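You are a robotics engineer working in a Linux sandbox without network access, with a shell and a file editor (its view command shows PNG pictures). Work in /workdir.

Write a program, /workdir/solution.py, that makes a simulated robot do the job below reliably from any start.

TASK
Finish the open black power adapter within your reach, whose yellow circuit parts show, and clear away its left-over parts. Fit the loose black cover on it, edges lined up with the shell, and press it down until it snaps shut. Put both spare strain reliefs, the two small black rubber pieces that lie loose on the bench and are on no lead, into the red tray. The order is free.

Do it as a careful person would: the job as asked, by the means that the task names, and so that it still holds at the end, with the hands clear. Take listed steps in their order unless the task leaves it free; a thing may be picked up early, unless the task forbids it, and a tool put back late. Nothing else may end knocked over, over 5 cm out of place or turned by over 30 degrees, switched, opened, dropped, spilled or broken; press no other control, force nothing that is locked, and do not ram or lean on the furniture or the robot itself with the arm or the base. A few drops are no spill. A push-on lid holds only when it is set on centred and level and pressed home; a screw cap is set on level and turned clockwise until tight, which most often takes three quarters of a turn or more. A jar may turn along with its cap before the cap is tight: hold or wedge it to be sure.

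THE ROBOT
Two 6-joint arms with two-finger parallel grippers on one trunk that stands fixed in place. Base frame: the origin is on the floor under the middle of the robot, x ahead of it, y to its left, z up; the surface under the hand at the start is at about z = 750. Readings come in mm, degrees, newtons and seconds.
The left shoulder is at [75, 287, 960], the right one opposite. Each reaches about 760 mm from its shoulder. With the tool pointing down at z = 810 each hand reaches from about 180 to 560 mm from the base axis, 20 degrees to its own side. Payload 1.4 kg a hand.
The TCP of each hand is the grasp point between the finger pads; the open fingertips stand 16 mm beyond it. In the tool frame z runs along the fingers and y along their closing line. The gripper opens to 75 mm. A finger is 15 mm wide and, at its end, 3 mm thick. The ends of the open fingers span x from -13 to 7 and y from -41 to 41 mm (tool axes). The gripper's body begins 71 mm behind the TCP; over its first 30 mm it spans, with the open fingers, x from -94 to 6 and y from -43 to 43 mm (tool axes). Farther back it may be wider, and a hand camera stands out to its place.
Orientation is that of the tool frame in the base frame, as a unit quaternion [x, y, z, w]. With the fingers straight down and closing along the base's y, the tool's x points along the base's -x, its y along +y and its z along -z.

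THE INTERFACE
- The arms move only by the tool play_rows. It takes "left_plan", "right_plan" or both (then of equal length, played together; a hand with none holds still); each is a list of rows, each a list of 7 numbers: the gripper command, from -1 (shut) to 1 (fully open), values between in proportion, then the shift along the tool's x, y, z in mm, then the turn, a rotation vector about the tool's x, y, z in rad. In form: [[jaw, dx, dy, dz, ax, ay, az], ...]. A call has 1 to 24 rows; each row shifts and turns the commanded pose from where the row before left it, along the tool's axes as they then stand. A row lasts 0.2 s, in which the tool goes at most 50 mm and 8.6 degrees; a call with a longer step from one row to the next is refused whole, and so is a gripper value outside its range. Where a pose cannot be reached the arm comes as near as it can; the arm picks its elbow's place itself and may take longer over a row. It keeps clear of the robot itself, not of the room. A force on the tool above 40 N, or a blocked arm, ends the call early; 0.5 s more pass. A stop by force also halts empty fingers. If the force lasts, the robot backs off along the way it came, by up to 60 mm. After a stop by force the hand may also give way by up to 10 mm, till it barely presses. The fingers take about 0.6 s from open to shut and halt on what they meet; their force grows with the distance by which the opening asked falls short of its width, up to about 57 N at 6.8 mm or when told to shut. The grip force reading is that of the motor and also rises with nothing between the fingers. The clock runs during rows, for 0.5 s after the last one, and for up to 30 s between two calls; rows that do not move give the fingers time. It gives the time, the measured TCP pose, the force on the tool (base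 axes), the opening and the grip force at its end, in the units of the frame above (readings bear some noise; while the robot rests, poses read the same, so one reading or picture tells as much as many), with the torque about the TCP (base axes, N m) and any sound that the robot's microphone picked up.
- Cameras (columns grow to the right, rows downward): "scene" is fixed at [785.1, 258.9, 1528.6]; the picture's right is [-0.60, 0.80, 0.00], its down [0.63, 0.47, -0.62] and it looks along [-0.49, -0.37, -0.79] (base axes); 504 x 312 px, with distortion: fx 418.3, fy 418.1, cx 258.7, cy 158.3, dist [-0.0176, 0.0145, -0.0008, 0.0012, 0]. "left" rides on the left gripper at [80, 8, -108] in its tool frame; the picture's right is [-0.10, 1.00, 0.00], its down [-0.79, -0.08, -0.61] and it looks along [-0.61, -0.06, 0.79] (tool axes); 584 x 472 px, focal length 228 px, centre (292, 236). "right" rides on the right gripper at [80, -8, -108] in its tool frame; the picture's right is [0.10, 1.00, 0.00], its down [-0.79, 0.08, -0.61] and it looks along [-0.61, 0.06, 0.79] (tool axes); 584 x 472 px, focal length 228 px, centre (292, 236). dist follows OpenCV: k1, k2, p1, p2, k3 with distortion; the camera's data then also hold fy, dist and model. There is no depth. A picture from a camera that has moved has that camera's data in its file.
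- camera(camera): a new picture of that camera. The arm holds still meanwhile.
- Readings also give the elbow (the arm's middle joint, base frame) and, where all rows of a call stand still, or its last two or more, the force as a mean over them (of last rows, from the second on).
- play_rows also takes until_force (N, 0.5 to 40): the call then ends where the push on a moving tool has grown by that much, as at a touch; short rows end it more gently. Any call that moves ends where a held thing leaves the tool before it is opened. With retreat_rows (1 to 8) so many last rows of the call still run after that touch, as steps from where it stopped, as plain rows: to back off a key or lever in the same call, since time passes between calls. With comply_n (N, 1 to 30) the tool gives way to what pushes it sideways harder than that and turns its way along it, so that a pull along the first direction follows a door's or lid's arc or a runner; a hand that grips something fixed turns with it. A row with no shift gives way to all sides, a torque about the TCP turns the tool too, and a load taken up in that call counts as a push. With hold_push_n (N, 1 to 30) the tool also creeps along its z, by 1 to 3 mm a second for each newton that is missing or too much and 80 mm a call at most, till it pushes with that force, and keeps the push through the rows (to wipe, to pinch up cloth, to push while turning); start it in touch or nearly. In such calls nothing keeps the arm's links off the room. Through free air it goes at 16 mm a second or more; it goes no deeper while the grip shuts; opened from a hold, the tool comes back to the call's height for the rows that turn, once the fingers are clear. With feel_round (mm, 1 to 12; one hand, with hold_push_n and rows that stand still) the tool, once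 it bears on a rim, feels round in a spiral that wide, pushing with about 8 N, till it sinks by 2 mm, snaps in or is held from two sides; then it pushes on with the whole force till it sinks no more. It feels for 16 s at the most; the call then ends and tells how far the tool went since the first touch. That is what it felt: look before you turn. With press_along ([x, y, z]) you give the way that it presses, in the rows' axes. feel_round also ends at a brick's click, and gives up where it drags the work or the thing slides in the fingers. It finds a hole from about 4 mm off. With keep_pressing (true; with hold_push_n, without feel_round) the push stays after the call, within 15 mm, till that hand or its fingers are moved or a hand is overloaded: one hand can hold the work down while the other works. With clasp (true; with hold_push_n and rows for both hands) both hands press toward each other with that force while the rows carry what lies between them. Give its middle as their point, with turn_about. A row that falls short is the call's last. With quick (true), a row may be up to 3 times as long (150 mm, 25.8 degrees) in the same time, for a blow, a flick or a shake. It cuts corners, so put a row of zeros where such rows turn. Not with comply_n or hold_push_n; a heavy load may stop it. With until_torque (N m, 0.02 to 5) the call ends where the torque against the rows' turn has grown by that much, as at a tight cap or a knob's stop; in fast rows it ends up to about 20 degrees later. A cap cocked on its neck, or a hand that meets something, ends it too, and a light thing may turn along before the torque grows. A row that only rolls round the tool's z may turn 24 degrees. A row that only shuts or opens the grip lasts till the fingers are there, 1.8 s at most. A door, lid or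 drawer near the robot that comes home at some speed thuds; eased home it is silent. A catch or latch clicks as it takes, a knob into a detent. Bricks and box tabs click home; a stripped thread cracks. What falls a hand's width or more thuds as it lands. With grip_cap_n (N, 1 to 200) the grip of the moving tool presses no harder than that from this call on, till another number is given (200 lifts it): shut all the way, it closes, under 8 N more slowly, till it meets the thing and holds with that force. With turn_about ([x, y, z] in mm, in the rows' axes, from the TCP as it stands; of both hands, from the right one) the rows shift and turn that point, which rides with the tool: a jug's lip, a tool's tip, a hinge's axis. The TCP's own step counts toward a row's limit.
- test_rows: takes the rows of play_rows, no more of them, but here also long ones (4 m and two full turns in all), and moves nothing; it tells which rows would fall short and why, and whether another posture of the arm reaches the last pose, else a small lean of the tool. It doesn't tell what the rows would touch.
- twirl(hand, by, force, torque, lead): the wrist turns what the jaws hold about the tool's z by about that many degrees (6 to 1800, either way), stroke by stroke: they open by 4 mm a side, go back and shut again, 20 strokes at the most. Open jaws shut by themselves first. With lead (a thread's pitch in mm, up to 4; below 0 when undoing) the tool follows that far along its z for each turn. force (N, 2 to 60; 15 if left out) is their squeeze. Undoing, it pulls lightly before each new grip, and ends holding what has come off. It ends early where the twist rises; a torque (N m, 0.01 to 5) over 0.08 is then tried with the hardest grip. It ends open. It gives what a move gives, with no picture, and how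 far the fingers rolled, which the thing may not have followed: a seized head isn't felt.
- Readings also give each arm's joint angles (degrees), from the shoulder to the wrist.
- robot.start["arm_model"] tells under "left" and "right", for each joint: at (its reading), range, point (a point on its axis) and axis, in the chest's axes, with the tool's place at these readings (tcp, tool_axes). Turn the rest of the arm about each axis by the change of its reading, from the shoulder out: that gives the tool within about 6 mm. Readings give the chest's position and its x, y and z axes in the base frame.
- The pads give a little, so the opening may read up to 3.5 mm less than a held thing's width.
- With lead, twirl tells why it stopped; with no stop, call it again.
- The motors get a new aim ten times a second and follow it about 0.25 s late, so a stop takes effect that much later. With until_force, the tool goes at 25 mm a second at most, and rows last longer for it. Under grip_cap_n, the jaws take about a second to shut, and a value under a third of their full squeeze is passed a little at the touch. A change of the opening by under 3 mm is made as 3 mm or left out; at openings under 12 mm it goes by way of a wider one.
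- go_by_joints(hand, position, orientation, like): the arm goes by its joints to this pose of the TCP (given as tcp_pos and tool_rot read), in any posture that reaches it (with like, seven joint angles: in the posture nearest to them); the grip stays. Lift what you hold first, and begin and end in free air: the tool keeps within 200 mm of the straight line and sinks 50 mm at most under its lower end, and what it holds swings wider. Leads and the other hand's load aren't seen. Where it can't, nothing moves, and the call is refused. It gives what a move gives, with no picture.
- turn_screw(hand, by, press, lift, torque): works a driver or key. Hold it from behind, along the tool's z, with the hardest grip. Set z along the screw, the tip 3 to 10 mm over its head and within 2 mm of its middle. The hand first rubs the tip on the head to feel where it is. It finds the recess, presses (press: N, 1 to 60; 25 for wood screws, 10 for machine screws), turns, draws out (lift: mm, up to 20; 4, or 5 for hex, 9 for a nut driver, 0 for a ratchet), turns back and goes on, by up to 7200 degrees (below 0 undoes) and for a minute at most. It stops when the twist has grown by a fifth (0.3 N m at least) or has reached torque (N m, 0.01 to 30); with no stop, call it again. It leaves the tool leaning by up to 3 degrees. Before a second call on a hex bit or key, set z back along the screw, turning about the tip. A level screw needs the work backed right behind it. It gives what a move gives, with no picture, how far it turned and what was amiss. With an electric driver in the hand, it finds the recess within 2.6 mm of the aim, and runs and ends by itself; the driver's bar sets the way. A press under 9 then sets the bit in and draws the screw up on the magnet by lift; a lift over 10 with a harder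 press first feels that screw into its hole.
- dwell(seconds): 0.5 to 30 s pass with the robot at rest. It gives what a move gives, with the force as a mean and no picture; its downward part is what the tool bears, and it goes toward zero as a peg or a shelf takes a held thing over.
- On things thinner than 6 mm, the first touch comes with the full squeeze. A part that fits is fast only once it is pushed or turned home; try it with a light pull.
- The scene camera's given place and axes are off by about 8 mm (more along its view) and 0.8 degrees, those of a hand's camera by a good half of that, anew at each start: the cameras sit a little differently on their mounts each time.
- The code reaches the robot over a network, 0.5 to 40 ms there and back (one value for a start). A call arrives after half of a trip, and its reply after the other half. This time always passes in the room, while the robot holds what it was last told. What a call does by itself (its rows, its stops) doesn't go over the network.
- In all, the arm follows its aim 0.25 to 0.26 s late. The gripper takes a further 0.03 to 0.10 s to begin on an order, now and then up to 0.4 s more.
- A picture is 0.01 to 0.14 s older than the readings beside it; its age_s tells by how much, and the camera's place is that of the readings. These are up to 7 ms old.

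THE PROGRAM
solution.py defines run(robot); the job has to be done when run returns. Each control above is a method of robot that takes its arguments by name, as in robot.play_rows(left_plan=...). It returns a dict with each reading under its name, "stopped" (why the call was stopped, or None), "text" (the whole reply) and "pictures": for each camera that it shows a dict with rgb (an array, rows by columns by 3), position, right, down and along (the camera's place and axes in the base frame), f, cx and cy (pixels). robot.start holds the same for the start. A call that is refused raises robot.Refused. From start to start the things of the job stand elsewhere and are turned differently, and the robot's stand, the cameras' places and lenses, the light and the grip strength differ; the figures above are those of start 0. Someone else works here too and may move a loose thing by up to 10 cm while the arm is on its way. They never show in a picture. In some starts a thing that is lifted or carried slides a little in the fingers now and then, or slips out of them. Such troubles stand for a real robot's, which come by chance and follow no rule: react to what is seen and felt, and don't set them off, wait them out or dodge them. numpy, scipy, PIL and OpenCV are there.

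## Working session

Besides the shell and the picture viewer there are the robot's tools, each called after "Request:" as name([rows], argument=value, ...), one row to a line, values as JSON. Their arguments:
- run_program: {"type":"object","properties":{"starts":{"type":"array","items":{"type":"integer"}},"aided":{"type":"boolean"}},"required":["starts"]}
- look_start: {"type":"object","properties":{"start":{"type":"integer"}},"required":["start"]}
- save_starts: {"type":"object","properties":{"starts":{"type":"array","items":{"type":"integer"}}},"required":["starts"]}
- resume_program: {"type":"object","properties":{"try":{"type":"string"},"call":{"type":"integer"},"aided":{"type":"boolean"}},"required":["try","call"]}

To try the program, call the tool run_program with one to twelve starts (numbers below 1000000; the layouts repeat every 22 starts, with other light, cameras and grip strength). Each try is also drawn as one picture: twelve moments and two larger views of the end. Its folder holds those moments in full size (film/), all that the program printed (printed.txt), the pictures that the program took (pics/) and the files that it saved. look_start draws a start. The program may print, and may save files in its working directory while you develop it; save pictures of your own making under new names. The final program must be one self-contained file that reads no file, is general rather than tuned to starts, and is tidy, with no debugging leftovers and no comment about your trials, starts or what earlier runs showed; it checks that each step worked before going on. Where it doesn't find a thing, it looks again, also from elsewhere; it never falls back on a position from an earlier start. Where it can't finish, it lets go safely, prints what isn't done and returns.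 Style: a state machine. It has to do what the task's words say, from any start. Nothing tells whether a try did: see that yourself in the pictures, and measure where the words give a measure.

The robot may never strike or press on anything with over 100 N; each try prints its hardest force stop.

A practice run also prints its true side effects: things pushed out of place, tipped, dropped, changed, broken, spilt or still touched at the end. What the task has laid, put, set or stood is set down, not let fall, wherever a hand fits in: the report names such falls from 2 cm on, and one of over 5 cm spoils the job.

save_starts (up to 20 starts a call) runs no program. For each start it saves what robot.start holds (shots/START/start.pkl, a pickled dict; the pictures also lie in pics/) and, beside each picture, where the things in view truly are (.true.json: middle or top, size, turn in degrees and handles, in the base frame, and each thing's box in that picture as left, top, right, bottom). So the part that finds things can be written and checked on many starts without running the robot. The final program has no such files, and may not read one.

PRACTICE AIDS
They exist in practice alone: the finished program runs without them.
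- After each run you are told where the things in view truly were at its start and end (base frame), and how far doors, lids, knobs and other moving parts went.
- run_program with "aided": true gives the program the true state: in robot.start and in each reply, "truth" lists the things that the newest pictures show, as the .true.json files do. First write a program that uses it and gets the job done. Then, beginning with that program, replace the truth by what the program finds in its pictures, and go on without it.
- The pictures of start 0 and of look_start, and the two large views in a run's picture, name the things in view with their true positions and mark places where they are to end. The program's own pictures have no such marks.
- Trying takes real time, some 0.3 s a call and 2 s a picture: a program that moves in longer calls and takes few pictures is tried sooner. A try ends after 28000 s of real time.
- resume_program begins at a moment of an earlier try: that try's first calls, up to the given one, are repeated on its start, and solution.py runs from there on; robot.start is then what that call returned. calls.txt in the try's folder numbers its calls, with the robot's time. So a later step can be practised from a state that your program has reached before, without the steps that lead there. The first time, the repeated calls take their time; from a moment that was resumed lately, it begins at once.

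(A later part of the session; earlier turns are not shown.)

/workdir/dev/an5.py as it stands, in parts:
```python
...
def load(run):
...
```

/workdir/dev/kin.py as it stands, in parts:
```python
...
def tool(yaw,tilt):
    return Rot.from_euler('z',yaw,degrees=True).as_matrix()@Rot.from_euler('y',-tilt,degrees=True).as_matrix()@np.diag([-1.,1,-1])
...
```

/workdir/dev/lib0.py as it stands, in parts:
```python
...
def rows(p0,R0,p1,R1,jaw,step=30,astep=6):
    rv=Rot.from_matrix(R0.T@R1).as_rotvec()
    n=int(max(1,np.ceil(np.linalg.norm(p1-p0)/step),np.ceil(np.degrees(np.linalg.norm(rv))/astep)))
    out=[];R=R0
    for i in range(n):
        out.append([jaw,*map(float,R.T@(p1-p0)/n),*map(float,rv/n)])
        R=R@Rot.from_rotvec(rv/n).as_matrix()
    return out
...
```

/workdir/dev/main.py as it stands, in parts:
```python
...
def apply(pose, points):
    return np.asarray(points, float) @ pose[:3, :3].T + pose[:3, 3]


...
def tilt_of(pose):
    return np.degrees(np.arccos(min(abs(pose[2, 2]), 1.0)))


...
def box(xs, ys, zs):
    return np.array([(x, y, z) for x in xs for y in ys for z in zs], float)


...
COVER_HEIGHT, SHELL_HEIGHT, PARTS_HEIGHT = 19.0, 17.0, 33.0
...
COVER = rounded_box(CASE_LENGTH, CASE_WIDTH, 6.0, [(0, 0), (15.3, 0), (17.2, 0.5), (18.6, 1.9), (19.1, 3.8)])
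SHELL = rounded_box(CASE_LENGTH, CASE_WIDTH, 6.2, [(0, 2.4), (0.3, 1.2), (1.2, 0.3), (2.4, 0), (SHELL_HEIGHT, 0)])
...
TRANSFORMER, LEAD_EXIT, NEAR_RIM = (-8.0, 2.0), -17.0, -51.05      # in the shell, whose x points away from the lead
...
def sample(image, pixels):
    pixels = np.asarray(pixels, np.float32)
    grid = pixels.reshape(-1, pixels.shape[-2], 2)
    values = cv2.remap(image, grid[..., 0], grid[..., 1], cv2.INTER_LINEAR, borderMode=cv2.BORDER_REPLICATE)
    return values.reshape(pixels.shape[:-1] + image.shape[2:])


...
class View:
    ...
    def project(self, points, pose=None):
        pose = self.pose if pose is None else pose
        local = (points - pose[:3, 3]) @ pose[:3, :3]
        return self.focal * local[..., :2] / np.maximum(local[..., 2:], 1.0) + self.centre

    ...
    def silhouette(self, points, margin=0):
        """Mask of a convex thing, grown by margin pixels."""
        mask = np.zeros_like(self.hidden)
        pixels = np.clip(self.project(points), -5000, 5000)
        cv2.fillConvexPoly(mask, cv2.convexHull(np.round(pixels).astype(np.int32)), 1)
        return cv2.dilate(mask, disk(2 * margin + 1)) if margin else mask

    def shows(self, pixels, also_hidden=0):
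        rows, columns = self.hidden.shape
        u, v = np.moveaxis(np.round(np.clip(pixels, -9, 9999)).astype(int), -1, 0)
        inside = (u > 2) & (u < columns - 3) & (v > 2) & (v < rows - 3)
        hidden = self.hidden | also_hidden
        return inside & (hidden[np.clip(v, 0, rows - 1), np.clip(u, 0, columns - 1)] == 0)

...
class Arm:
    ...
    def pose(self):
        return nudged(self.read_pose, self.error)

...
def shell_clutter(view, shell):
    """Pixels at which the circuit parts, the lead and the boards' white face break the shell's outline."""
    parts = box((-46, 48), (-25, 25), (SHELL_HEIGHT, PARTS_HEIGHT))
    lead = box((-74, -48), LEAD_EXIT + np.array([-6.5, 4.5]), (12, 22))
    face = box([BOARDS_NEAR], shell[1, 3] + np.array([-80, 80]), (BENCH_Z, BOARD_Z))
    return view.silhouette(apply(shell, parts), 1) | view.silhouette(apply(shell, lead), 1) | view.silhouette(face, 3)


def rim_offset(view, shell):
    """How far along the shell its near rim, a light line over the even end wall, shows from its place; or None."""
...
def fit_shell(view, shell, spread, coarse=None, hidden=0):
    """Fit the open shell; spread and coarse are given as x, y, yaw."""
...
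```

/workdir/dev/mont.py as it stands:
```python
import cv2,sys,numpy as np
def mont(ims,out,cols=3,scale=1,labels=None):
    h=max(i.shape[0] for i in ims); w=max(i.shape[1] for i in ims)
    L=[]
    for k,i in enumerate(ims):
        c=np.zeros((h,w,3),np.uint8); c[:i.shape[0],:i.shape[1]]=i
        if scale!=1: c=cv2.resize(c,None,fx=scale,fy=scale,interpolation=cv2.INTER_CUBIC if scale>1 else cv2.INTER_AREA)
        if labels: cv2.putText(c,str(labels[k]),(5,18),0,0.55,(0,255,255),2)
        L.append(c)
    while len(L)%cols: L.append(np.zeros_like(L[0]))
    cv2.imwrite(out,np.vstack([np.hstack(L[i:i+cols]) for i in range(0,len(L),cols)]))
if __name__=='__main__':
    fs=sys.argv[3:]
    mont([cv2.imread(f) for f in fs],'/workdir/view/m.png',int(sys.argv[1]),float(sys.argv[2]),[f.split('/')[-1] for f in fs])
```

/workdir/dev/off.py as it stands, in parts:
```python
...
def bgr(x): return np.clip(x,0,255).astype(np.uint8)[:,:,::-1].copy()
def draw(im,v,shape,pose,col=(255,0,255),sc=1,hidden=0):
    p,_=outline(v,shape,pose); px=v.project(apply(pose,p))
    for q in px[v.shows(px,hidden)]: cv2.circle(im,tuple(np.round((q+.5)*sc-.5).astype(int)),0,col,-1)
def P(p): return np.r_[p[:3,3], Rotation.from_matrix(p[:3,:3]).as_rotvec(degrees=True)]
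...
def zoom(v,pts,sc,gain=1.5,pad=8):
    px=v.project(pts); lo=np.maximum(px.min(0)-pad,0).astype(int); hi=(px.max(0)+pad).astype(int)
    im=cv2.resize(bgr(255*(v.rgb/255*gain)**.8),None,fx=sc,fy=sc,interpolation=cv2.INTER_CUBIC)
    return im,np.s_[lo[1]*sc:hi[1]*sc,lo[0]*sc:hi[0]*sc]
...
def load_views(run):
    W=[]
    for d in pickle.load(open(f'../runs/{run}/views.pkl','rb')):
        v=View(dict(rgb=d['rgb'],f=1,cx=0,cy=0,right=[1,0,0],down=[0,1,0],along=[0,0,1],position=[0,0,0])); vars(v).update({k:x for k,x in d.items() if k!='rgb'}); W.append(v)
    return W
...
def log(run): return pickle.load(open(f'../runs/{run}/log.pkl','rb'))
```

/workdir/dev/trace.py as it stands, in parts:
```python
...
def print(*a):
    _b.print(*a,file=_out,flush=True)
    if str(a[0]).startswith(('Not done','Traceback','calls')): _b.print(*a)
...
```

View /workdir/view/m.png

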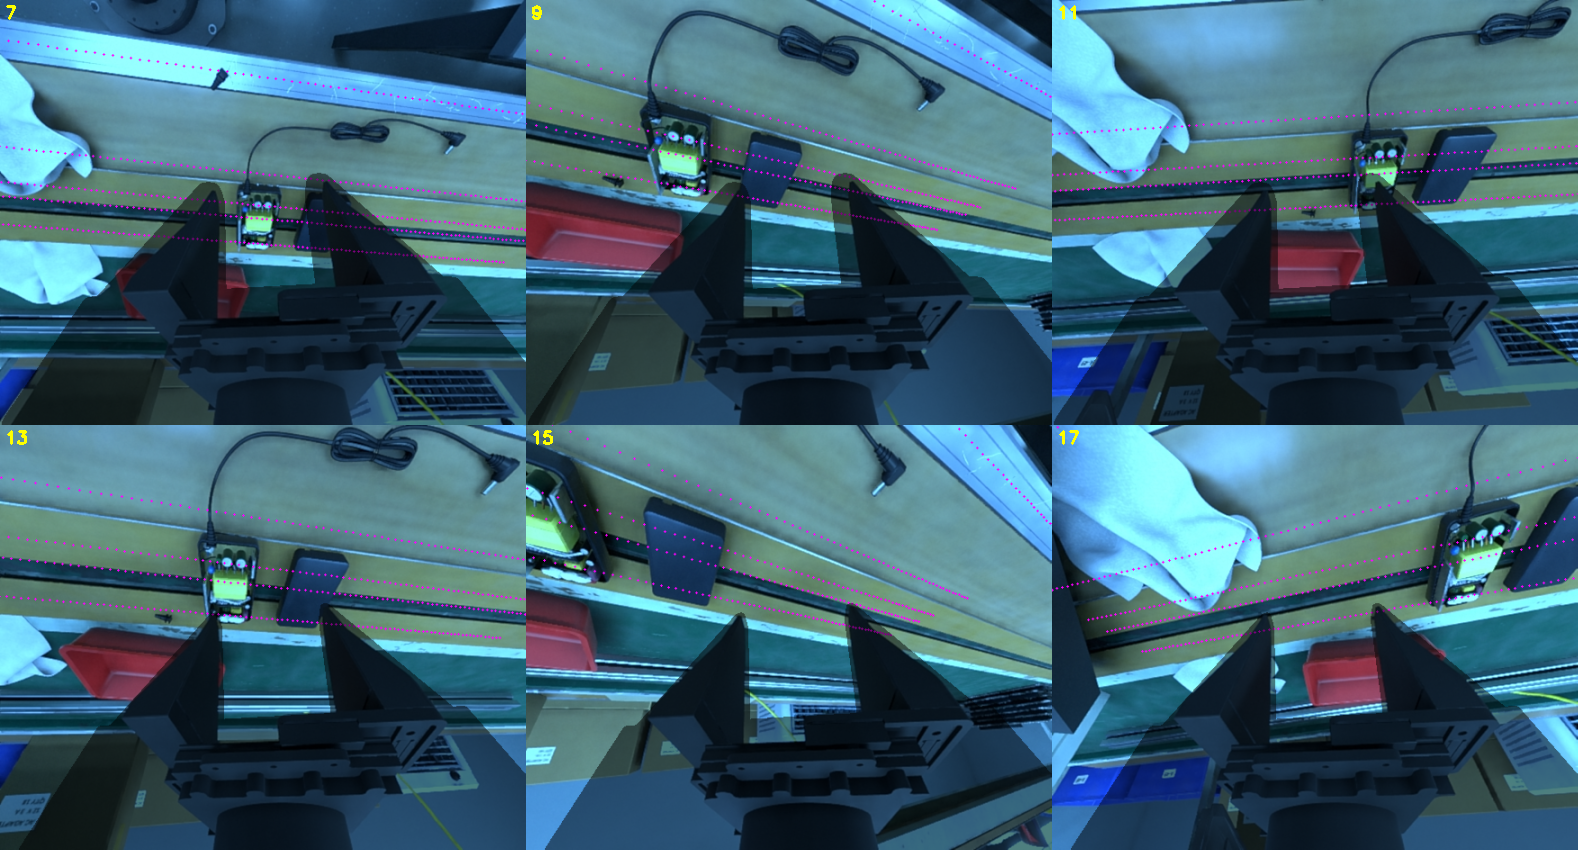

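Request:
save_starts(starts=[49,100,101,102,103,104,105,106,107,108,109,110,111,112,113,114,115,116,117,118])

```text
shots/49: start.pkl, pics/000_scene.true.json, pics/000_right.true.json, pics/000_left.true.json
shots/100: start.pkl, pics/000_scene.true.json, pics/000_right.true.json, pics/000_left.true.json
shots/101: start.pkl, pics/000_scene.true.json, pics/000_right.true.json, pics/000_left.true.json
shots/102: start.pkl, pics/000_scene.true.json, pics/000_right.true.json, pics/000_left.true.json
shots/103: start.pkl, pics/000_scene.true.json, pics/000_right.true.json, pics/000_left.true.json
shots/104: start.pkl, pics/000_scene.true.json, pics/000_right.true.json, pics/000_left.true.json
shots/105: start.pkl, pics/000_scene.true.json, pics/000_right.true.json, pics/000_left.true.json
shots/106: start.pkl, pics/000_scene.true.json, pics/000_right.true.json, pics/000_left.true.json
shots/107: start.pkl, pics/000_scene.true.json, pics/000_right.true.json, pics/000_left.true.json
shots/108: start.pkl, pics/000_scene.true.json, pics/000_right.true.json, pics/000_left.true.json
shots/109: start.pkl, pics/000_scene.true.json, pics/000_right.true.json, pics/000_left.true.json
shots/110: start.pkl, pics/000_scene.true.json, pics/000_right.true.json, pics/000_left.true.json
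shots/111: start.pkl, pics/000_scene.true.json, pics/000_right.true.json, pics/000_left.true.json
shots/112: start.pkl, pics/000_scene.true.json, pics/000_right.true.json, pics/000_left.true.json
shots/113: start.pkl, pics/000_scene.true.json, pics/000_right.true.json, pics/000_left.true.json
shots/114: start.pkl, pics/000_scene.true.json, pics/000_right.true.json, pics/000_left.true.json
shots/115: start.pkl, pics/000_scene.true.json, pics/000_right.true.json, pics/000_left.true.json
shots/116: start.pkl, pics/000_scene.true.json, pics/000_right.true.json, pics/000_left.true.json
shots/117: start.pkl, pics/000_scene.true.json, pics/000_right.true.json, pics/000_left.true.json
shots/118: start.pkl, pics/000_scene.true.json, pics/000_right.true.json, pics/000_left.true.json
```

Request:
save_starts(starts=[119,120,121,122,123,124,125,126,127,128,129,130,131,132,133,134,135,136,137,138])

```text
shots/119: start.pkl, pics/000_scene.true.json, pics/000_right.true.json, pics/000_left.true.json
shots/120: start.pkl, pics/000_scene.true.json, pics/000_right.true.json, pics/000_left.true.json
shots/121: start.pkl, pics/000_scene.true.json, pics/000_right.true.json, pics/000_left.true.json
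shots/122: start.pkl, pics/000_scene.true.json, pics/000_right.true.json, pics/000_left.true.json
shots/123: start.pkl, pics/000_scene.true.json, pics/000_right.true.json, pics/000_left.true.json
shots/124: start.pkl, pics/000_scene.true.json, pics/000_right.true.json, pics/000_left.true.json
shots/125: start.pkl, pics/000_scene.true.json, pics/000_right.true.json, pics/000_left.true.json
shots/126: start.pkl, pics/000_scene.true.json, pics/000_right.true.json, pics/000_left.true.json
shots/127: start.pkl, pics/000_scene.true.json, pics/000_right.true.json, pics/000_left.true.json
shots/128: start.pkl, pics/000_scene.true.json, pics/000_right.true.json, pics/000_left.true.json
shots/129: start.pkl, pics/000_scene.true.json, pics/000_right.true.json, pics/000_left.true.json
shots/130: start.pkl, pics/000_scene.true.json, pics/000_right.true.json, pics/000_left.true.json
shots/131: start.pkl, pics/000_scene.true.json, pics/000_right.true.json, pics/000_left.true.json
shots/132: start.pkl, pics/000_scene.true.json, pics/000_right.true.json, pics/000_left.true.json
shots/133: start.pkl, pics/000_scene.true.json, pics/000_right.true.json, pics/000_left.true.json
shots/134: start.pkl, pics/000_scene.true.json, pics/000_right.true.json, pics/000_left.true.json
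shots/135: start.pkl, pics/000_scene.true.json, pics/000_right.true.json, pics/000_left.true.json
shots/136: start.pkl, pics/000_scene.true.json, pics/000_right.true.json, pics/000_left.true.json
shots/137: start.pkl, pics/000_scene.true.json, pics/000_right.true.json, pics/000_left.true.json
shots/138: start.pkl, pics/000_scene.true.json, pics/000_right.true.json, pics/000_left.true.json
```

Request:
save_starts(starts=[139,140,141,142,143,144,145,146,147,148,149,150,151,152,153,154,155,156,157,158])

```text
shots/139: start.pkl, pics/000_scene.true.json, pics/000_right.true.json, pics/000_left.true.json
shots/140: start.pkl, pics/000_scene.true.json, pics/000_right.true.json, pics/000_left.true.json
shots/141: start.pkl, pics/000_scene.true.json, pics/000_right.true.json, pics/000_left.true.json
shots/142: start.pkl, pics/000_scene.true.json, pics/000_right.true.json, pics/000_left.true.json
shots/143: start.pkl, pics/000_scene.true.json, pics/000_right.true.json, pics/000_left.true.json
shots/144: start.pkl, pics/000_scene.true.json, pics/000_right.true.json, pics/000_left.true.json
shots/145: start.pkl, pics/000_scene.true.json, pics/000_right.true.json, pics/000_left.true.json
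shots/146: start.pkl, pics/000_scene.true.json, pics/000_right.true.json, pics/000_left.true.json
shots/147: start.pkl, pics/000_scene.true.json, pics/000_right.true.json, pics/000_left.true.json
shots/148: start.pkl, pics/000_scene.true.json, pics/000_right.true.json, pics/000_left.true.json
shots/149: start.pkl, pics/000_scene.true.json, pics/000_right.true.json, pics/000_left.true.json
shots/150: start.pkl, pics/000_scene.true.json, pics/000_right.true.json, pics/000_left.true.json
shots/151: start.pkl, pics/000_scene.true.json, pics/000_right.true.json, pics/000_left.true.json
shots/152: start.pkl, pics/000_scene.true.json, pics/000_right.true.json, pics/000_left.true.json
shots/153: start.pkl, pics/000_scene.true.json, pics/000_right.true.json, pics/000_left.true.json
shots/154: start.pkl, pics/000_scene.true.json, pics/000_right.true.json, pics/000_left.true.json
shots/155: start.pkl, pics/000_scene.true.json, pics/000_right.true.json, pics/000_left.true.json
shots/156: start.pkl, pics/000_scene.true.json, pics/000_right.true.json, pics/000_left.true.json
shots/157: start.pkl, pics/000_scene.true.json, pics/000_right.true.json, pics/000_left.true.json
shots/158: start.pkl, pics/000_scene.true.json, pics/000_right.true.json, pics/000_left.true.json
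```

```bash
cd /workdir/dev; python3 - <<'E'
from off import *
np.set_printoptions(precision=2)
for run in ('054_start45','054_start46','054_start50'):
    W=load_views(run)
    for s in ('left','right'):
        G=np.array([v.gain for v in W if v.side==s]); B=np.array([np.median(v.rgb[330:430,200:380].reshape(-1,3),0) for v in W if v.side==s])
        print(run,s,G.min(0),G.max(0),'ratio',(G/G[:,1:2]).min(0),(G/G[:,1:2]).max(0),'body',B.min(0),B.max(0))
E
```

```text
054_start45 left [1.07 1.07 1.04] [1.46 1.49 1.49] ratio [0.98 1.   0.96] [1.01 1.   1.05] body [25. 23. 21.] [37. 37. 38.]
054_start45 right [0.94 0.91 0.79] [1.28 1.31 1.31] ratio [0.97 1.   0.82] [1.04 1.   1.03] body [31. 24. 23.] [56. 54. 54.]
054_start46 left [0.9  0.84 0.78] [1.08 1.01 0.95] ratio [1.06 1.   0.92] [1.1  1.   0.95] body [36. 36. 36.] [48. 51. 54.]
054_start46 right [0.75 0.66 0.51] [1.02 0.96 0.82] ratio [1.04 1.   0.75] [1.13 1.   0.93] body [48. 39. 37.] [63. 62. 65.]
054_start50 left [1.08 1.11 1.02] [1.28 1.35 1.3 ] ratio [0.94 1.   0.92] [0.97 1.   0.96] body [34. 31. 33.] [48. 47. 51.]
054_start50 right [0.96 0.86 0.59] [1.24 1.19 1.  ] ratio [1.04 1.   0.68] [1.11 1.   0.84] body [30. 29. 33.] [39. 37. 42.]
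```

```bash
cd /workdir/dev; cat > t58.py <<'E'
from off import *
import os
np.set_printoptions(precision=2)
S=sorted(int(s) for s in os.listdir('../shots')); rows=[]
for s in S:
    st=pickle.load(open(f'../shots/{s}/start.pkl','rb'))
    for c in ('scene','left','right'):
        im=st['pictures'][c]['rgb'].astype(np.float32)
        g=np.stack([np.hypot(cv2.Sobel(cv2.GaussianBlur(im[...,k],(0,0),1.5),cv2.CV_32F,1,0),cv2.Sobel(cv2.GaussianBlur(im[...,k],(0,0),1.5),cv2.CV_32F,0,1)) for k in range(3)],2)
        ok=im.max(2)<250
        ge=(g[ok]**2).mean(0)**.5
        body=np.median(im[330:430,200:380].reshape(-1,3),0)
        # mode of chromaticity
        m=(im.min(2)>25)&ok; sm=cv2.GaussianBlur(im,(0,0),1.5)[m]; ch=np.log(sm[:,[0,2]]/sm[:,1:2])
        H,xe,ye=np.histogram2d(ch[:,0],ch[:,1],60,[[-.9,.9]]*2); H=cv2.GaussianBlur(H,(0,0),1); i,j=np.unravel_index(H.argmax(),H.shape)
        rows.append((s,c,np.log(ge[[0,2]]/ge[1]),np.log(body[[0,2]]/body[1]),np.array([xe[i],ye[j]])+.015,im.mean(),im))
for c in ('scene','left','right'):
    R_=[r for r in rows if r[1]==c]
    for k,n in ((2,'edge'),(3,'body'),(4,'mode')):
        A=np.array([r[k] for r in R_]); print(c,n,'mean',A.mean(0),'sd',A.std(0),'min',A.min(0),'max',A.max(0))
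    print('  mean level',np.percentile([r[5] for r in R_],[0,5,50,95,100]))
ex=sorted(rows,key=lambda r:-norm(r[2]))[:14]+sorted(rows,key=lambda r:r[5])[:3]+sorted(rows,key=lambda r:-r[5])[:3]
for r in ex: print(r[0],r[1],r[2],r[3],r[4],int(r[5]))
mont([cv2.resize(bgr(r[6]),(300,240),interpolation=cv2.INTER_AREA) for r in ex],'../view/m.png',5,1,['%d %s'%r[:2] for r in ex])
E
python3 t58.py
```

```text
scene edge mean [0.11 0.04] sd [0.03 0.02] min [ 0.02 -0.02] max [0.18 0.09]
scene body mean [nan nan] sd [nan nan] min [nan nan] max [nan nan]
scene mode mean [-0.01  0.04] sd [0.04 0.03] min [-0.1  -0.04] max [0.08 0.14]
  mean level [ 74.72  84.21  99.14 122.9  142.03]
left edge mean [0.1  0.02] sd [0.05 0.03] min [-0.35 -0.03] max [0.19 0.16]
left body mean [-0.02  0.05] sd [0.09 0.05] min [-0.81 -0.06] max [0.11 0.42]
left mode mean [-0.02  0.05] sd [0.08 0.05] min [-0.7  -0.04] max [0.11 0.38]
  mean level [ 78.91  82.83  99.   116.48 141.61]
right edge mean [0.11 0.03] sd [0.02 0.02] min [ 0.03 -0.03] max [0.17 0.09]
right body mean [-0.01  0.03] sd [0.04 0.04] min [-0.09 -0.05] max [0.09 0.13]
right mode mean [-0.    0.04] sd [0.03 0.03] min [-0.07 -0.04] max [0.08 0.14]
  mean level [ 77.74  84.08 101.62 119.54 125.42]
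49 left [-0.35  0.16] [-0.81  0.42] [-0.7   0.38] 98
127 left [0.19 0.  ] [0.1 0. ] [ 0.08 -0.01] 102
138 scene [0.18 0.02] [nan nan] [0.05 0.01] 92
149 left [ 0.18 -0.03] [ 0.11 -0.06] [ 0.11 -0.04] 109
102 scene [0.18 0.02] [nan nan] [0.08 0.05] 102
11 scene [0.17 0.04] [nan nan] [-0.01  0.08] 91
23 scene [0.16 0.06] [nan nan] [0.05 0.08] 96
3 scene [0.17 0.01] [nan nan] [0.08 0.01] 95
26 scene [0.17 0.04] [nan nan] [0.08 0.01] 88
115 scene [ 0.17 -0.01] [nan nan] [ 0.05 -0.01] 105
122 left [ 0.17 -0.01] [0.06 0.  ] [0.08 0.01] 97
156 right [0.17 0.02] [0.07 0.  ] [0.08 0.01] 111
13 left [0.17 0.01] [0.09 0.05] [0.08 0.05] 78
124 scene [0.16 0.03] [nan nan] [0.01 0.05] 95
112 scene [ 0.12 -0.01] [nan nan] [-0.04 -0.01] 74
6 right [0.06 0.04] [-0.09  0.08] [-0.04  0.08] 77
31 scene [0.14 0.04] [nan nan] [0.01 0.05] 78
36 scene [0.1  0.03] [nan nan] [-0.04  0.05] 142
7 left [ 0.09 -0.02] [0.01 0.01] [0.01 0.01] 141
9 scene [0.02 0.05] [nan nan] [-0.07  0.05] 130
numpy/_core/fromnumeric.py:3860: RuntimeWarning: Mean of empty slice.
  return _methods._mean(a, axis=axis, dtype=dtype,
numpy/_core/_methods.py:136: RuntimeWarning: invalid value encountered in divide
  ret = um.true_divide(
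```

View /workdir/view/m.png

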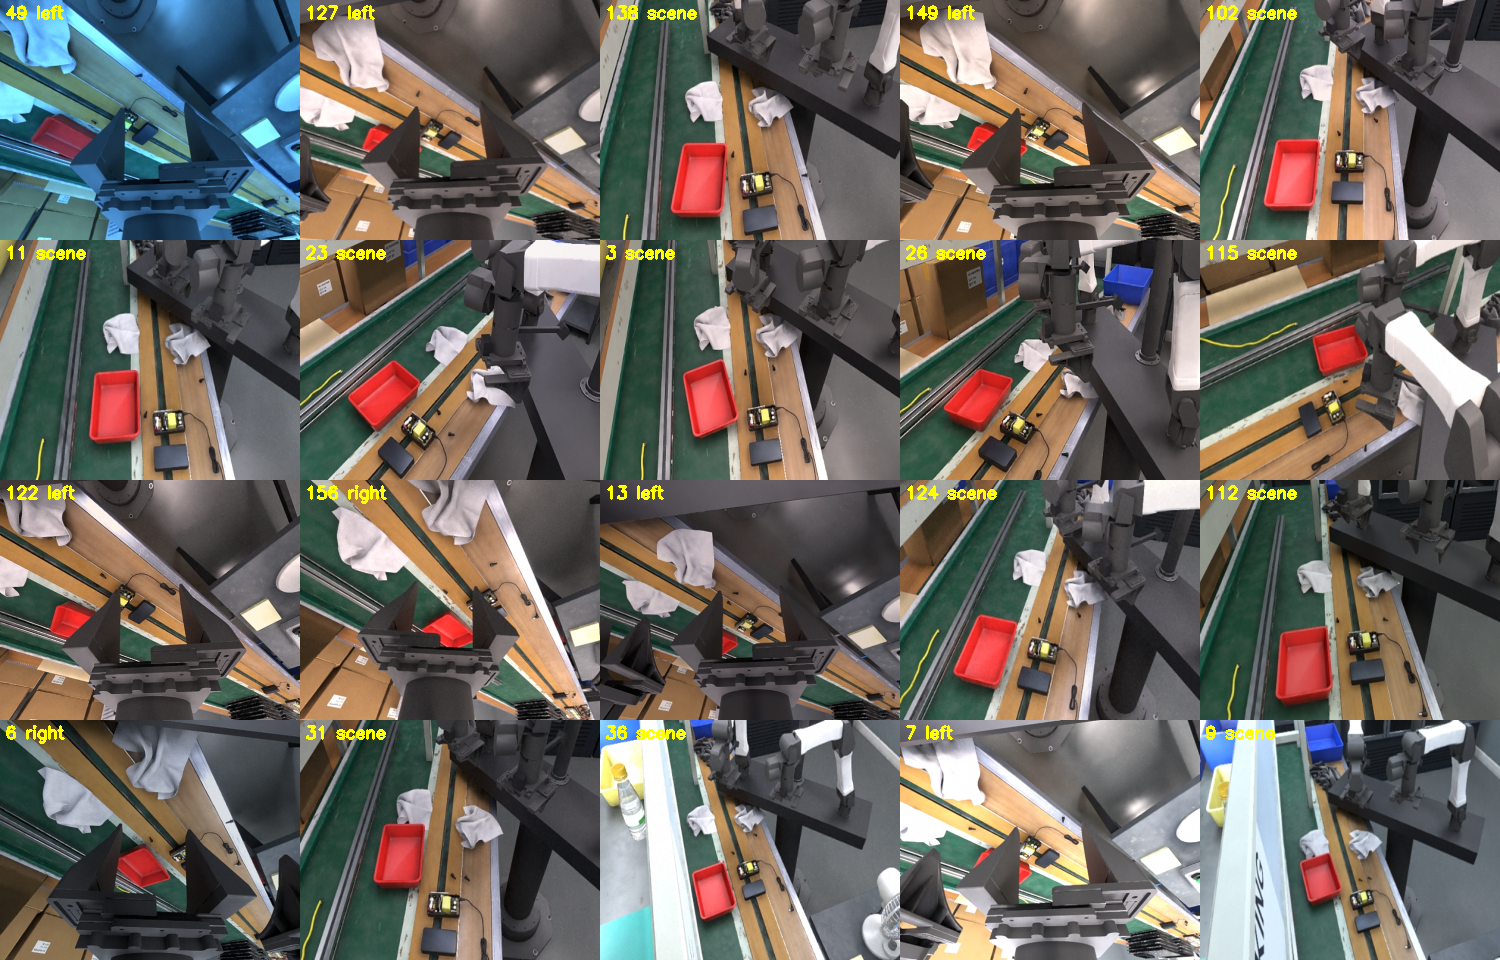

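```bash
cd /workdir/dev; cat > t59.py <<'E'
from off import *
ims=[];lab=[]
for a in sys.argv[1:]:
    run,calls=a.split(':'); W={v.call:v for v in load_views(run)}
    for c in map(int,calls.split(',')):
        v=W[c]; hidden=v.silhouette(apply(v.tool@v.held,COVER),2)
        sh,s=fit_shell(v,v.shell,[1,4,2],[0,4,0],hidden); sh2,s2=fit_shell(v,v.shell,[.3,4,0],[0,4,0],hidden)
        print(c,'support %.2f %.2f'%(s,s2),'rim',rim_offset(v,v.shell),rim_offset(v,sh2),P(inv(v.shell)@sh),P(inv(v.shell)@sh2),'gain',v.gain)
        im,sl=zoom(v,apply(v.shell,box((-64,-20),(-38,38),(0,45))),3,1.6,2)
        draw(im,v,SHELL,sh2,(255,0,255),3,hidden|shell_clutter(v,sh2)); ims.append(im[sl]); lab.append(c)
mont(ims,'../view/m.png',3,1,lab)
E
python3 t59.py 054_start45:87,128,171,186,241,349,503,655,706
```

```text
87 support 1.00 1.00 rim -2.4868995751603507e-14 -2.4868995751603507e-14 [0.  0.1 0.  0.  0.  0.1] [0.1 0.  0.  0.  0.  0. ] gain [1.3 1.3 1.3]
128 support 1.00 0.97 rim None None [-0.4 -0.1  0.   0.   0.  -0.2] [-0.   0.1  0.   0.   0.   0. ] gain [1.4 1.4 1.3]
171 support 1.00 0.94 rim None None [-0.4 -0.5  0.   0.   0.  -0.2] [-0.1 -0.2  0.   0.   0.   0. ] gain [1.3 1.3 1.3]
186 support 1.00 1.00 rim None None [-0.1 -0.3  0.   0.   0.   0. ] [-0.  -0.3  0.   0.   0.   0. ] gain [1.3 1.3 1.3]
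241 support 1.00 1.00 rim None None [-0.1 -1.3  0.   0.   0.   0.1] [-0.1 -1.4  0.   0.   0.   0. ] gain [1.3 1.3 1.2]
349 support 1.00 0.76 rim None None [0.7 0.4 0.  0.  0.  0.2] [0.1 0.1 0.  0.  0.  0. ] gain [1.3 1.3 1.3]
503 support 0.97 0.90 rim None None [0.3 1.  0.  0.  0.  0. ] [ 0.1  0.9  0.   0.   0.  -0. ] gain [1.2 1.3 1.2]
655 support 0.93 0.89 rim None None [ 0.1  0.9  0.   0.   0.  -0.1] [ 0.   0.9  0.   0.   0.  -0. ] gain [1.1 1.1 1. ]
706 support 0.97 0.97 rim None None [ 0.4 -0.3  0.   0.   0.   0.1] [ 0.1 -0.4  0.   0.   0.  -0. ] gain [1.2 1.2 1.2]
```

View /workdir/view/m.png

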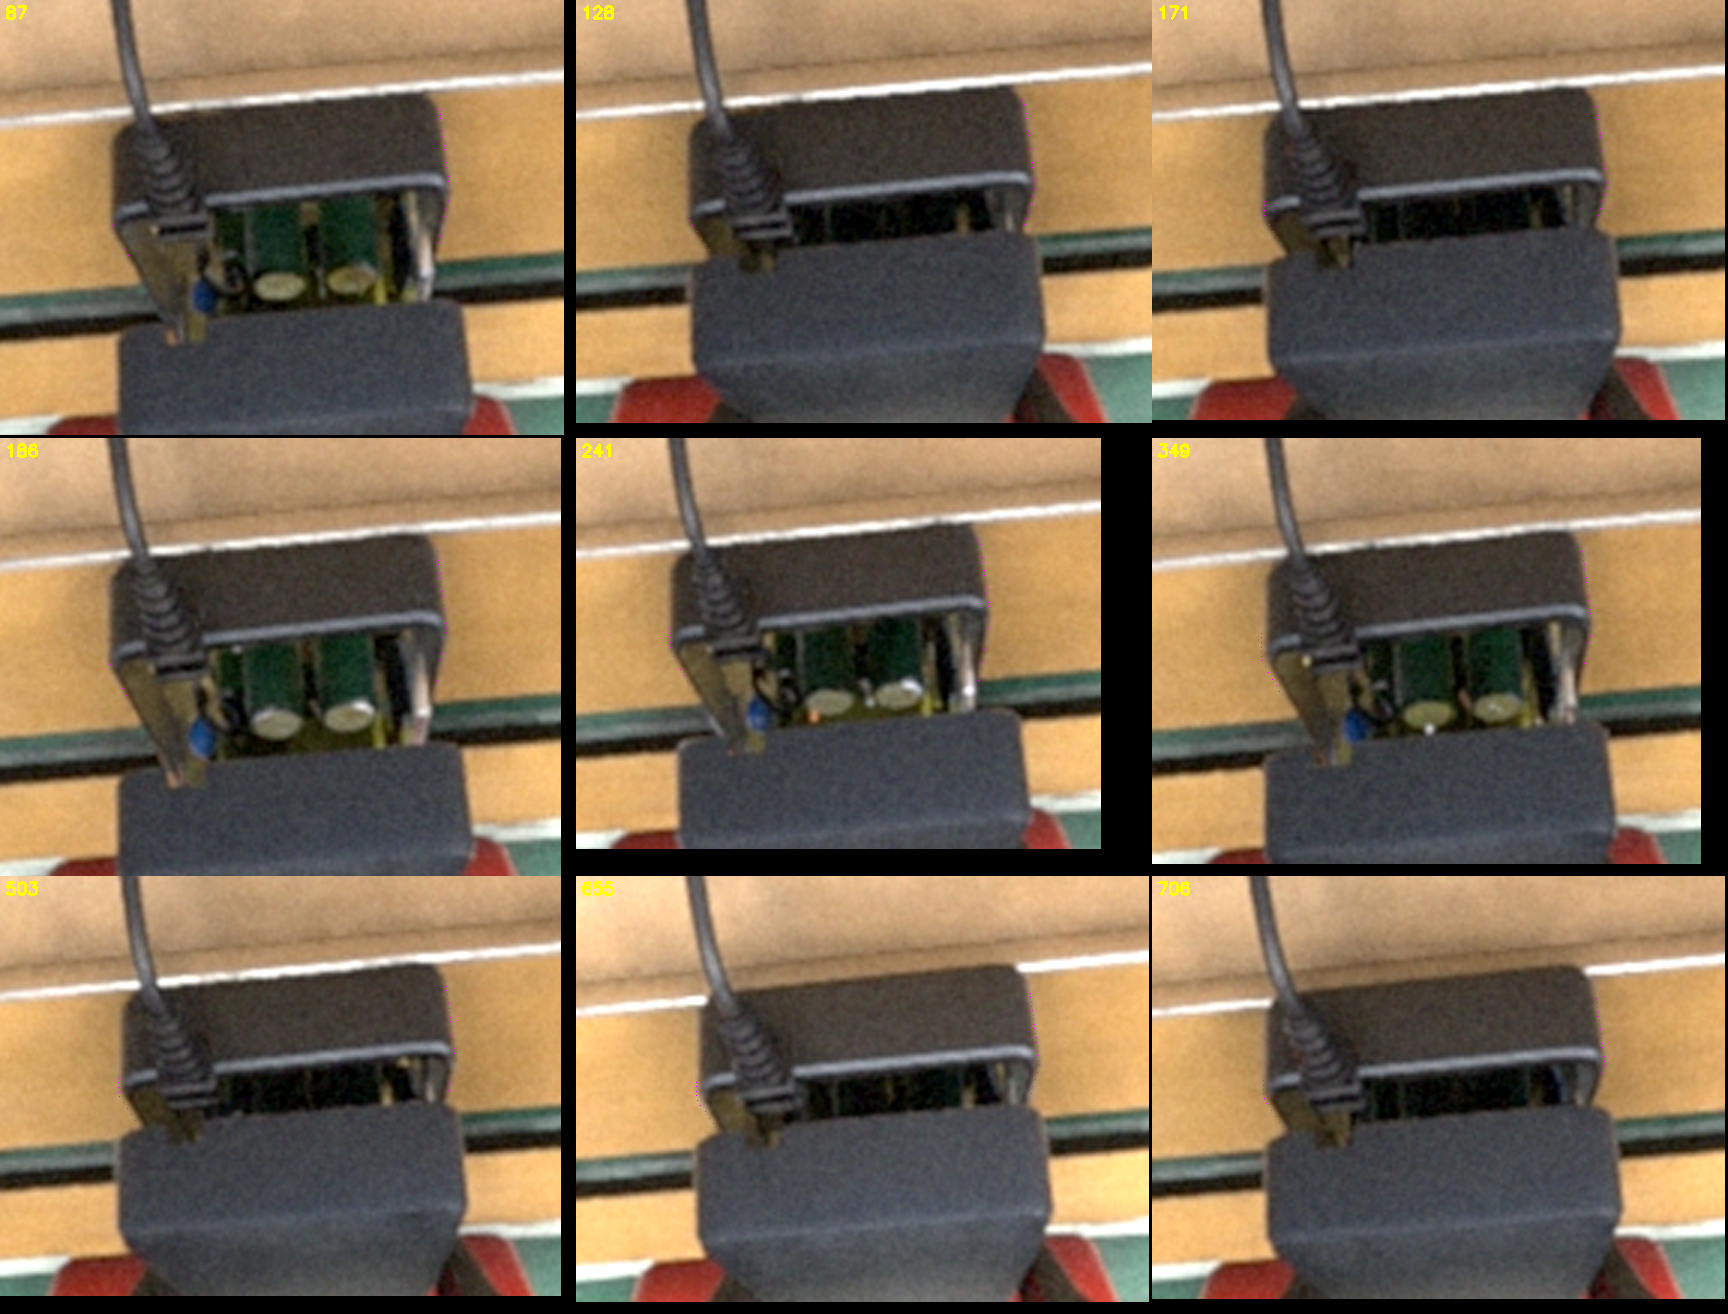

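```bash
cd /workdir/dev; cat > t60.py <<'E'
from off import *
import glob,os
def prof(view,shell):
    offsets = np.arange(-12, 8.8, 0.1)
    pixels = view.project(apply(shell, box(NEAR_RIM + offsets, range(-9, 20), [SHELL_HEIGHT])))
    r, _, b = (sample(view.rgb, pixels) * view.gain).T
    grey = np.maximum(b - 2 * np.maximum(r - 1.15 * b, 0), 0)
    profile = np.percentile(grey.reshape(len(offsets), -1), 25, axis=1)
    model = np.interp(np.arange(-5, 1.8, 0.1), (-1.3, -0.2, 0.2, 1.4), (0, 1, 1, -0.4))
    match = cv2.matchTemplate(np.float32(profile[None]), np.float32(model[None]), cv2.TM_CCOEFF_NORMED)[0]
    return offsets[match.argmax()] + 5, match.max(), profile, view.shows(pixels).all()
for run in sys.argv[1:]:
    o=[]
    for v in load_views(run):
        if v.side=='left' and hasattr(v,'held') and v.opening<65:
            d,m,p,ok=prof(v,v.shell); c=apply(inv(v.shell),v.pose[:3,3])
            o.append('%d: cam %d,%d l%d %.1f %.2f %s'%(v.call,c[0],c[2],tilt_of(v.tool),d,m,'' if ok else 'hid'))
            if len(o)==3: print(np.int32(p[60:170:5]))
    print(run,' | '.join(o[:7]))
E
python3 t60.py 054_start45 054_start46 054_start47 054_start48 054_start50 053_start53 048_start9 043_start7
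```

```text
[15 16 16 17 19 21 25 31 40 57 75 90 97 92 78 58 39 25 13  7  2  0]
054_start45 67: cam -152,94 l40 -0.0 0.81  | 87: cam -150,88 l41 -0.0 0.82  | 128: cam -150,76 l41 0.3 0.75  | 131: cam -151,96 l40 0.1 0.83  | 158: cam -150,90 l41 -0.0 0.81  | 171: cam -150,79 l40 0.2 0.76  | 174: cam -152,95 l40 -0.0 0.81 
[17 15 15 16 18 18 21 22 26 33 42 65 71 54 29 18  2  0  0  0  0  0]
054_start46 61: cam -134,113 l31 -0.0 0.95  | 69: cam -132,110 l31 -0.0 0.94  | 77: cam -133,109 l31 -0.0 0.94  | 108: cam -132,97 l31 -0.0 0.94  | 123: cam -133,97 l31 -0.0 0.93 
[19 20 19 19 20 21 23 26 30 38 53 68 73 58 39 21 14  7  0  0  0  0]
054_start47 57: cam -138,120 l28 -0.0 0.94  | 63: cam -134,117 l28 -0.0 0.96  | 78: cam -135,102 l28 -0.0 0.91  | 97: cam -135,102 l28 -0.0 0.93 
[ 0  0  0  0  0  0  0  0  0  7 22 39 38 29 12  0  0  0  0  0  0  0]
054_start48 55: cam -104,157 l10 -0.0 0.94  | 61: cam -102,154 l10 -0.0 0.93  | 66: cam -102,154 l10 -0.1 0.93  | 73: cam -102,154 l10 -0.0 0.94  | 78: cam -102,154 l10 -0.0 0.93  | 103: cam -102,141 l10 -0.0 0.92  | 106: cam -102,140 l10 -0.0 0.92 
[ 8 10 10 11 13 16 17 17 19 22 27 44 58 43 20 13  0  0  0  0  0  0]
054_start50 60: cam -128,140 l19 -0.0 0.96  | 75: cam -125,135 l20 -0.0 0.96  | 94: cam -125,122 l20 -0.0 0.95  | 112: cam -125,122 l20 -0.0 0.95  | 115: cam -125,122 l20 -0.0 0.95  | 129: cam -125,122 l20 -0.0 0.95 
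[17 17 18 19 18 19 20 21 23 26 42 75 85 67 23 14 13  4  0  0  0  0]
053_start53 74: cam -143,95 l39 -0.0 0.97  | 83: cam -142,92 l40 -0.0 0.97  | 91: cam -142,92 l39 -0.0 0.97  | 106: cam -142,92 l39 -0.0 0.97  | 121: cam -142,81 l39 -0.0 0.95  | 162: cam -143,80 l39 -0.0 0.95  | 171: cam -143,80 l39 -0.0 0.95 
[18 19 20 20 20 21 21 24 29 37 60 80 85 67 40 20 11  7  2  0  0  0]
048_start9 104: cam -145,92 l39 -0.0 0.93  | 108: cam -144,91 l39 -0.0 0.93  | 115: cam -144,90 l38 -0.0 0.93  | 126: cam -143,88 l39 -0.0 0.92  | 136: cam -144,88 l40 -0.0 0.91  | 147: cam -144,91 l39 -0.0 0.92  | 167: cam -144,78 l39 -0.0 0.89 
[12 12 13 13 14 14 15 17 19 24 42 63 71 58 34 21 15  7  0  0  0  0]
043_start7 66: cam -128,112 l30 -0.0 0.94  | 75: cam -128,109 l30 -0.0 0.95  | 92: cam -128,96 l30 -0.0 0.92  | 99: cam -128,97 l30 -0.0 0.93  | 107: cam -129,96 l30 -0.0 0.94  | 134: cam -123,121 l28 -0.0 0.95  | 167: cam -127,111 l28 -0.0 0.95 
```

```bash
cd /workdir/dev; python3 - <<'E'
from off import *
L=log('054_start50')
for i in (1,2,3,4,8,187,192,193,194,195,196,257,258,259):
    n,k,r=L[i]
    if 'right_tcp_pos' in r: print(i,n,list(k)[:1],r['right_tcp_pos'],r['right_elbow'],r['right_joint angles'],r['right_ft_force'],[l for l in r['text'].split('\n') if 'leant' in l])
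print(L[0][2]['right_elbow'], L[0][2]['right_joint angles'])
E
grep -l leant ../runs/0[45]*/trace.txt; ls ../runs/054_start50/film
```

```text
1 play_rows ['left_plan'] [261.3, -82.1, 991.8] [115.9, -250.0, 1218.0] [41.8, 12.1, 0.0, 88.5, 79.2, 90.3, 41.6] [-0.2, -0.2, 0.7] []
2 go_by_joints ['hand'] [261.3, -82.1, 991.8] [115.9, -250.0, 1218.0] [41.8, 12.1, 0.0, 88.5, 79.2, 90.3, 41.6] [0.3, -0.1, -0.1] []
3 play_rows ['right_plan'] [355.9, -327.1, 968.5] [148.1, -306.9, 1214.9] [-4.4, 14.9, 0.0, 90.2, 74.7, 90.2, -5.1] [-2.0, 2.3, 1.9] []
4 go_by_joints ['hand'] [355.8, -327.0, 968.4] [148.1, -306.9, 1214.9] [-4.4, 14.9, 0.0, 90.2, 74.7, 90.1, -5.1] [-1.7, 2.5, 2.1] []
8 play_rows ['left_plan'] [355.6, -327.0, 968.3] [148.1, -306.9, 1214.9] [-4.4, 15.0, 0.0, 90.2, 74.8, 90.1, -5.1] [-1.6, 2.2, 1.6] ['the right forearm leant on something, up to 4 N']
187 play_rows ['left_plan'] [353.9, -327.3, 967.3] [149.0, -307.0, 1215.1] [-4.6, 15.1, 0.0, 90.4, 75.0, 89.9, -5.2] [-1.2, 2.2, -0.3] ['the right forearm leant on something, up to 6 N']
192 play_rows ['left_plan'] [353.7, -327.3, 967.3] [149.0, -307.0, 1215.1] [-4.6, 15.1, 0.0, 90.4, 75.1, 89.9, -5.2] [-1.7, 1.2, 0.2] ['the right forearm leant on something, up to 4 N']
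193 play_rows ['right_plan'] [352.7, -326.9, 967.8] [149.0, -307.0, 1215.1] [-4.5, 15.2, 0.0, 90.3, 75.4, 90.0, -4.9] [-4.3, 1.6, -2.3] []
194 play_rows ['right_plan'] [352.7, -326.9, 967.9] [149.0, -307.0, 1215.1] [-4.6, 15.2, 0.0, 90.3, 75.4, 90.0, -4.9] [-3.5, 1.7, -1.8] []
196 play_rows ['right_plan'] [533.1, -90.8, 882.5] [249.0, -218.0, 1147.1] [23.5, 44.9, 0.0, 65.2, 45.3, 88.7, -1.1] [-3.6, -2.3, 0.5] ['the right forearm leant on something, up to 4 N']
258 play_rows ['left_plan'] [531.6, -95.1, 880.0] [234.1, -225.0, 1162.0] [23.3, 40.1, 0.0, 75.2, 35.9, 89.1, -1.7] [3.6, 1.1, -0.5] []
259 play_rows ['right_plan'] [354.7, -326.4, 968.7] [150.9, -306.9, 1214.1] [-4.2, 15.6, 0.0, 89.5, 75.7, 90.2, -5.3] [6.3, 2.4, 0.7] ['the right forearm leant on something, up to 4 N']
[115.9, -250.0, 1218.0] [41.8, 12.1, 0.0, 88.5, 79.2, 90.3, 41.6]
../runs/054_start48/trace.txt
../runs/054_start50/trace.txt
00_0s.png
01_19s.png
02_35s.png
03_57s.png
04_73s.png
05_88s.png
06_105s.png
07_125s.png
08_149s.png
09_179s.png
10_212s.png
11_248s.png
```

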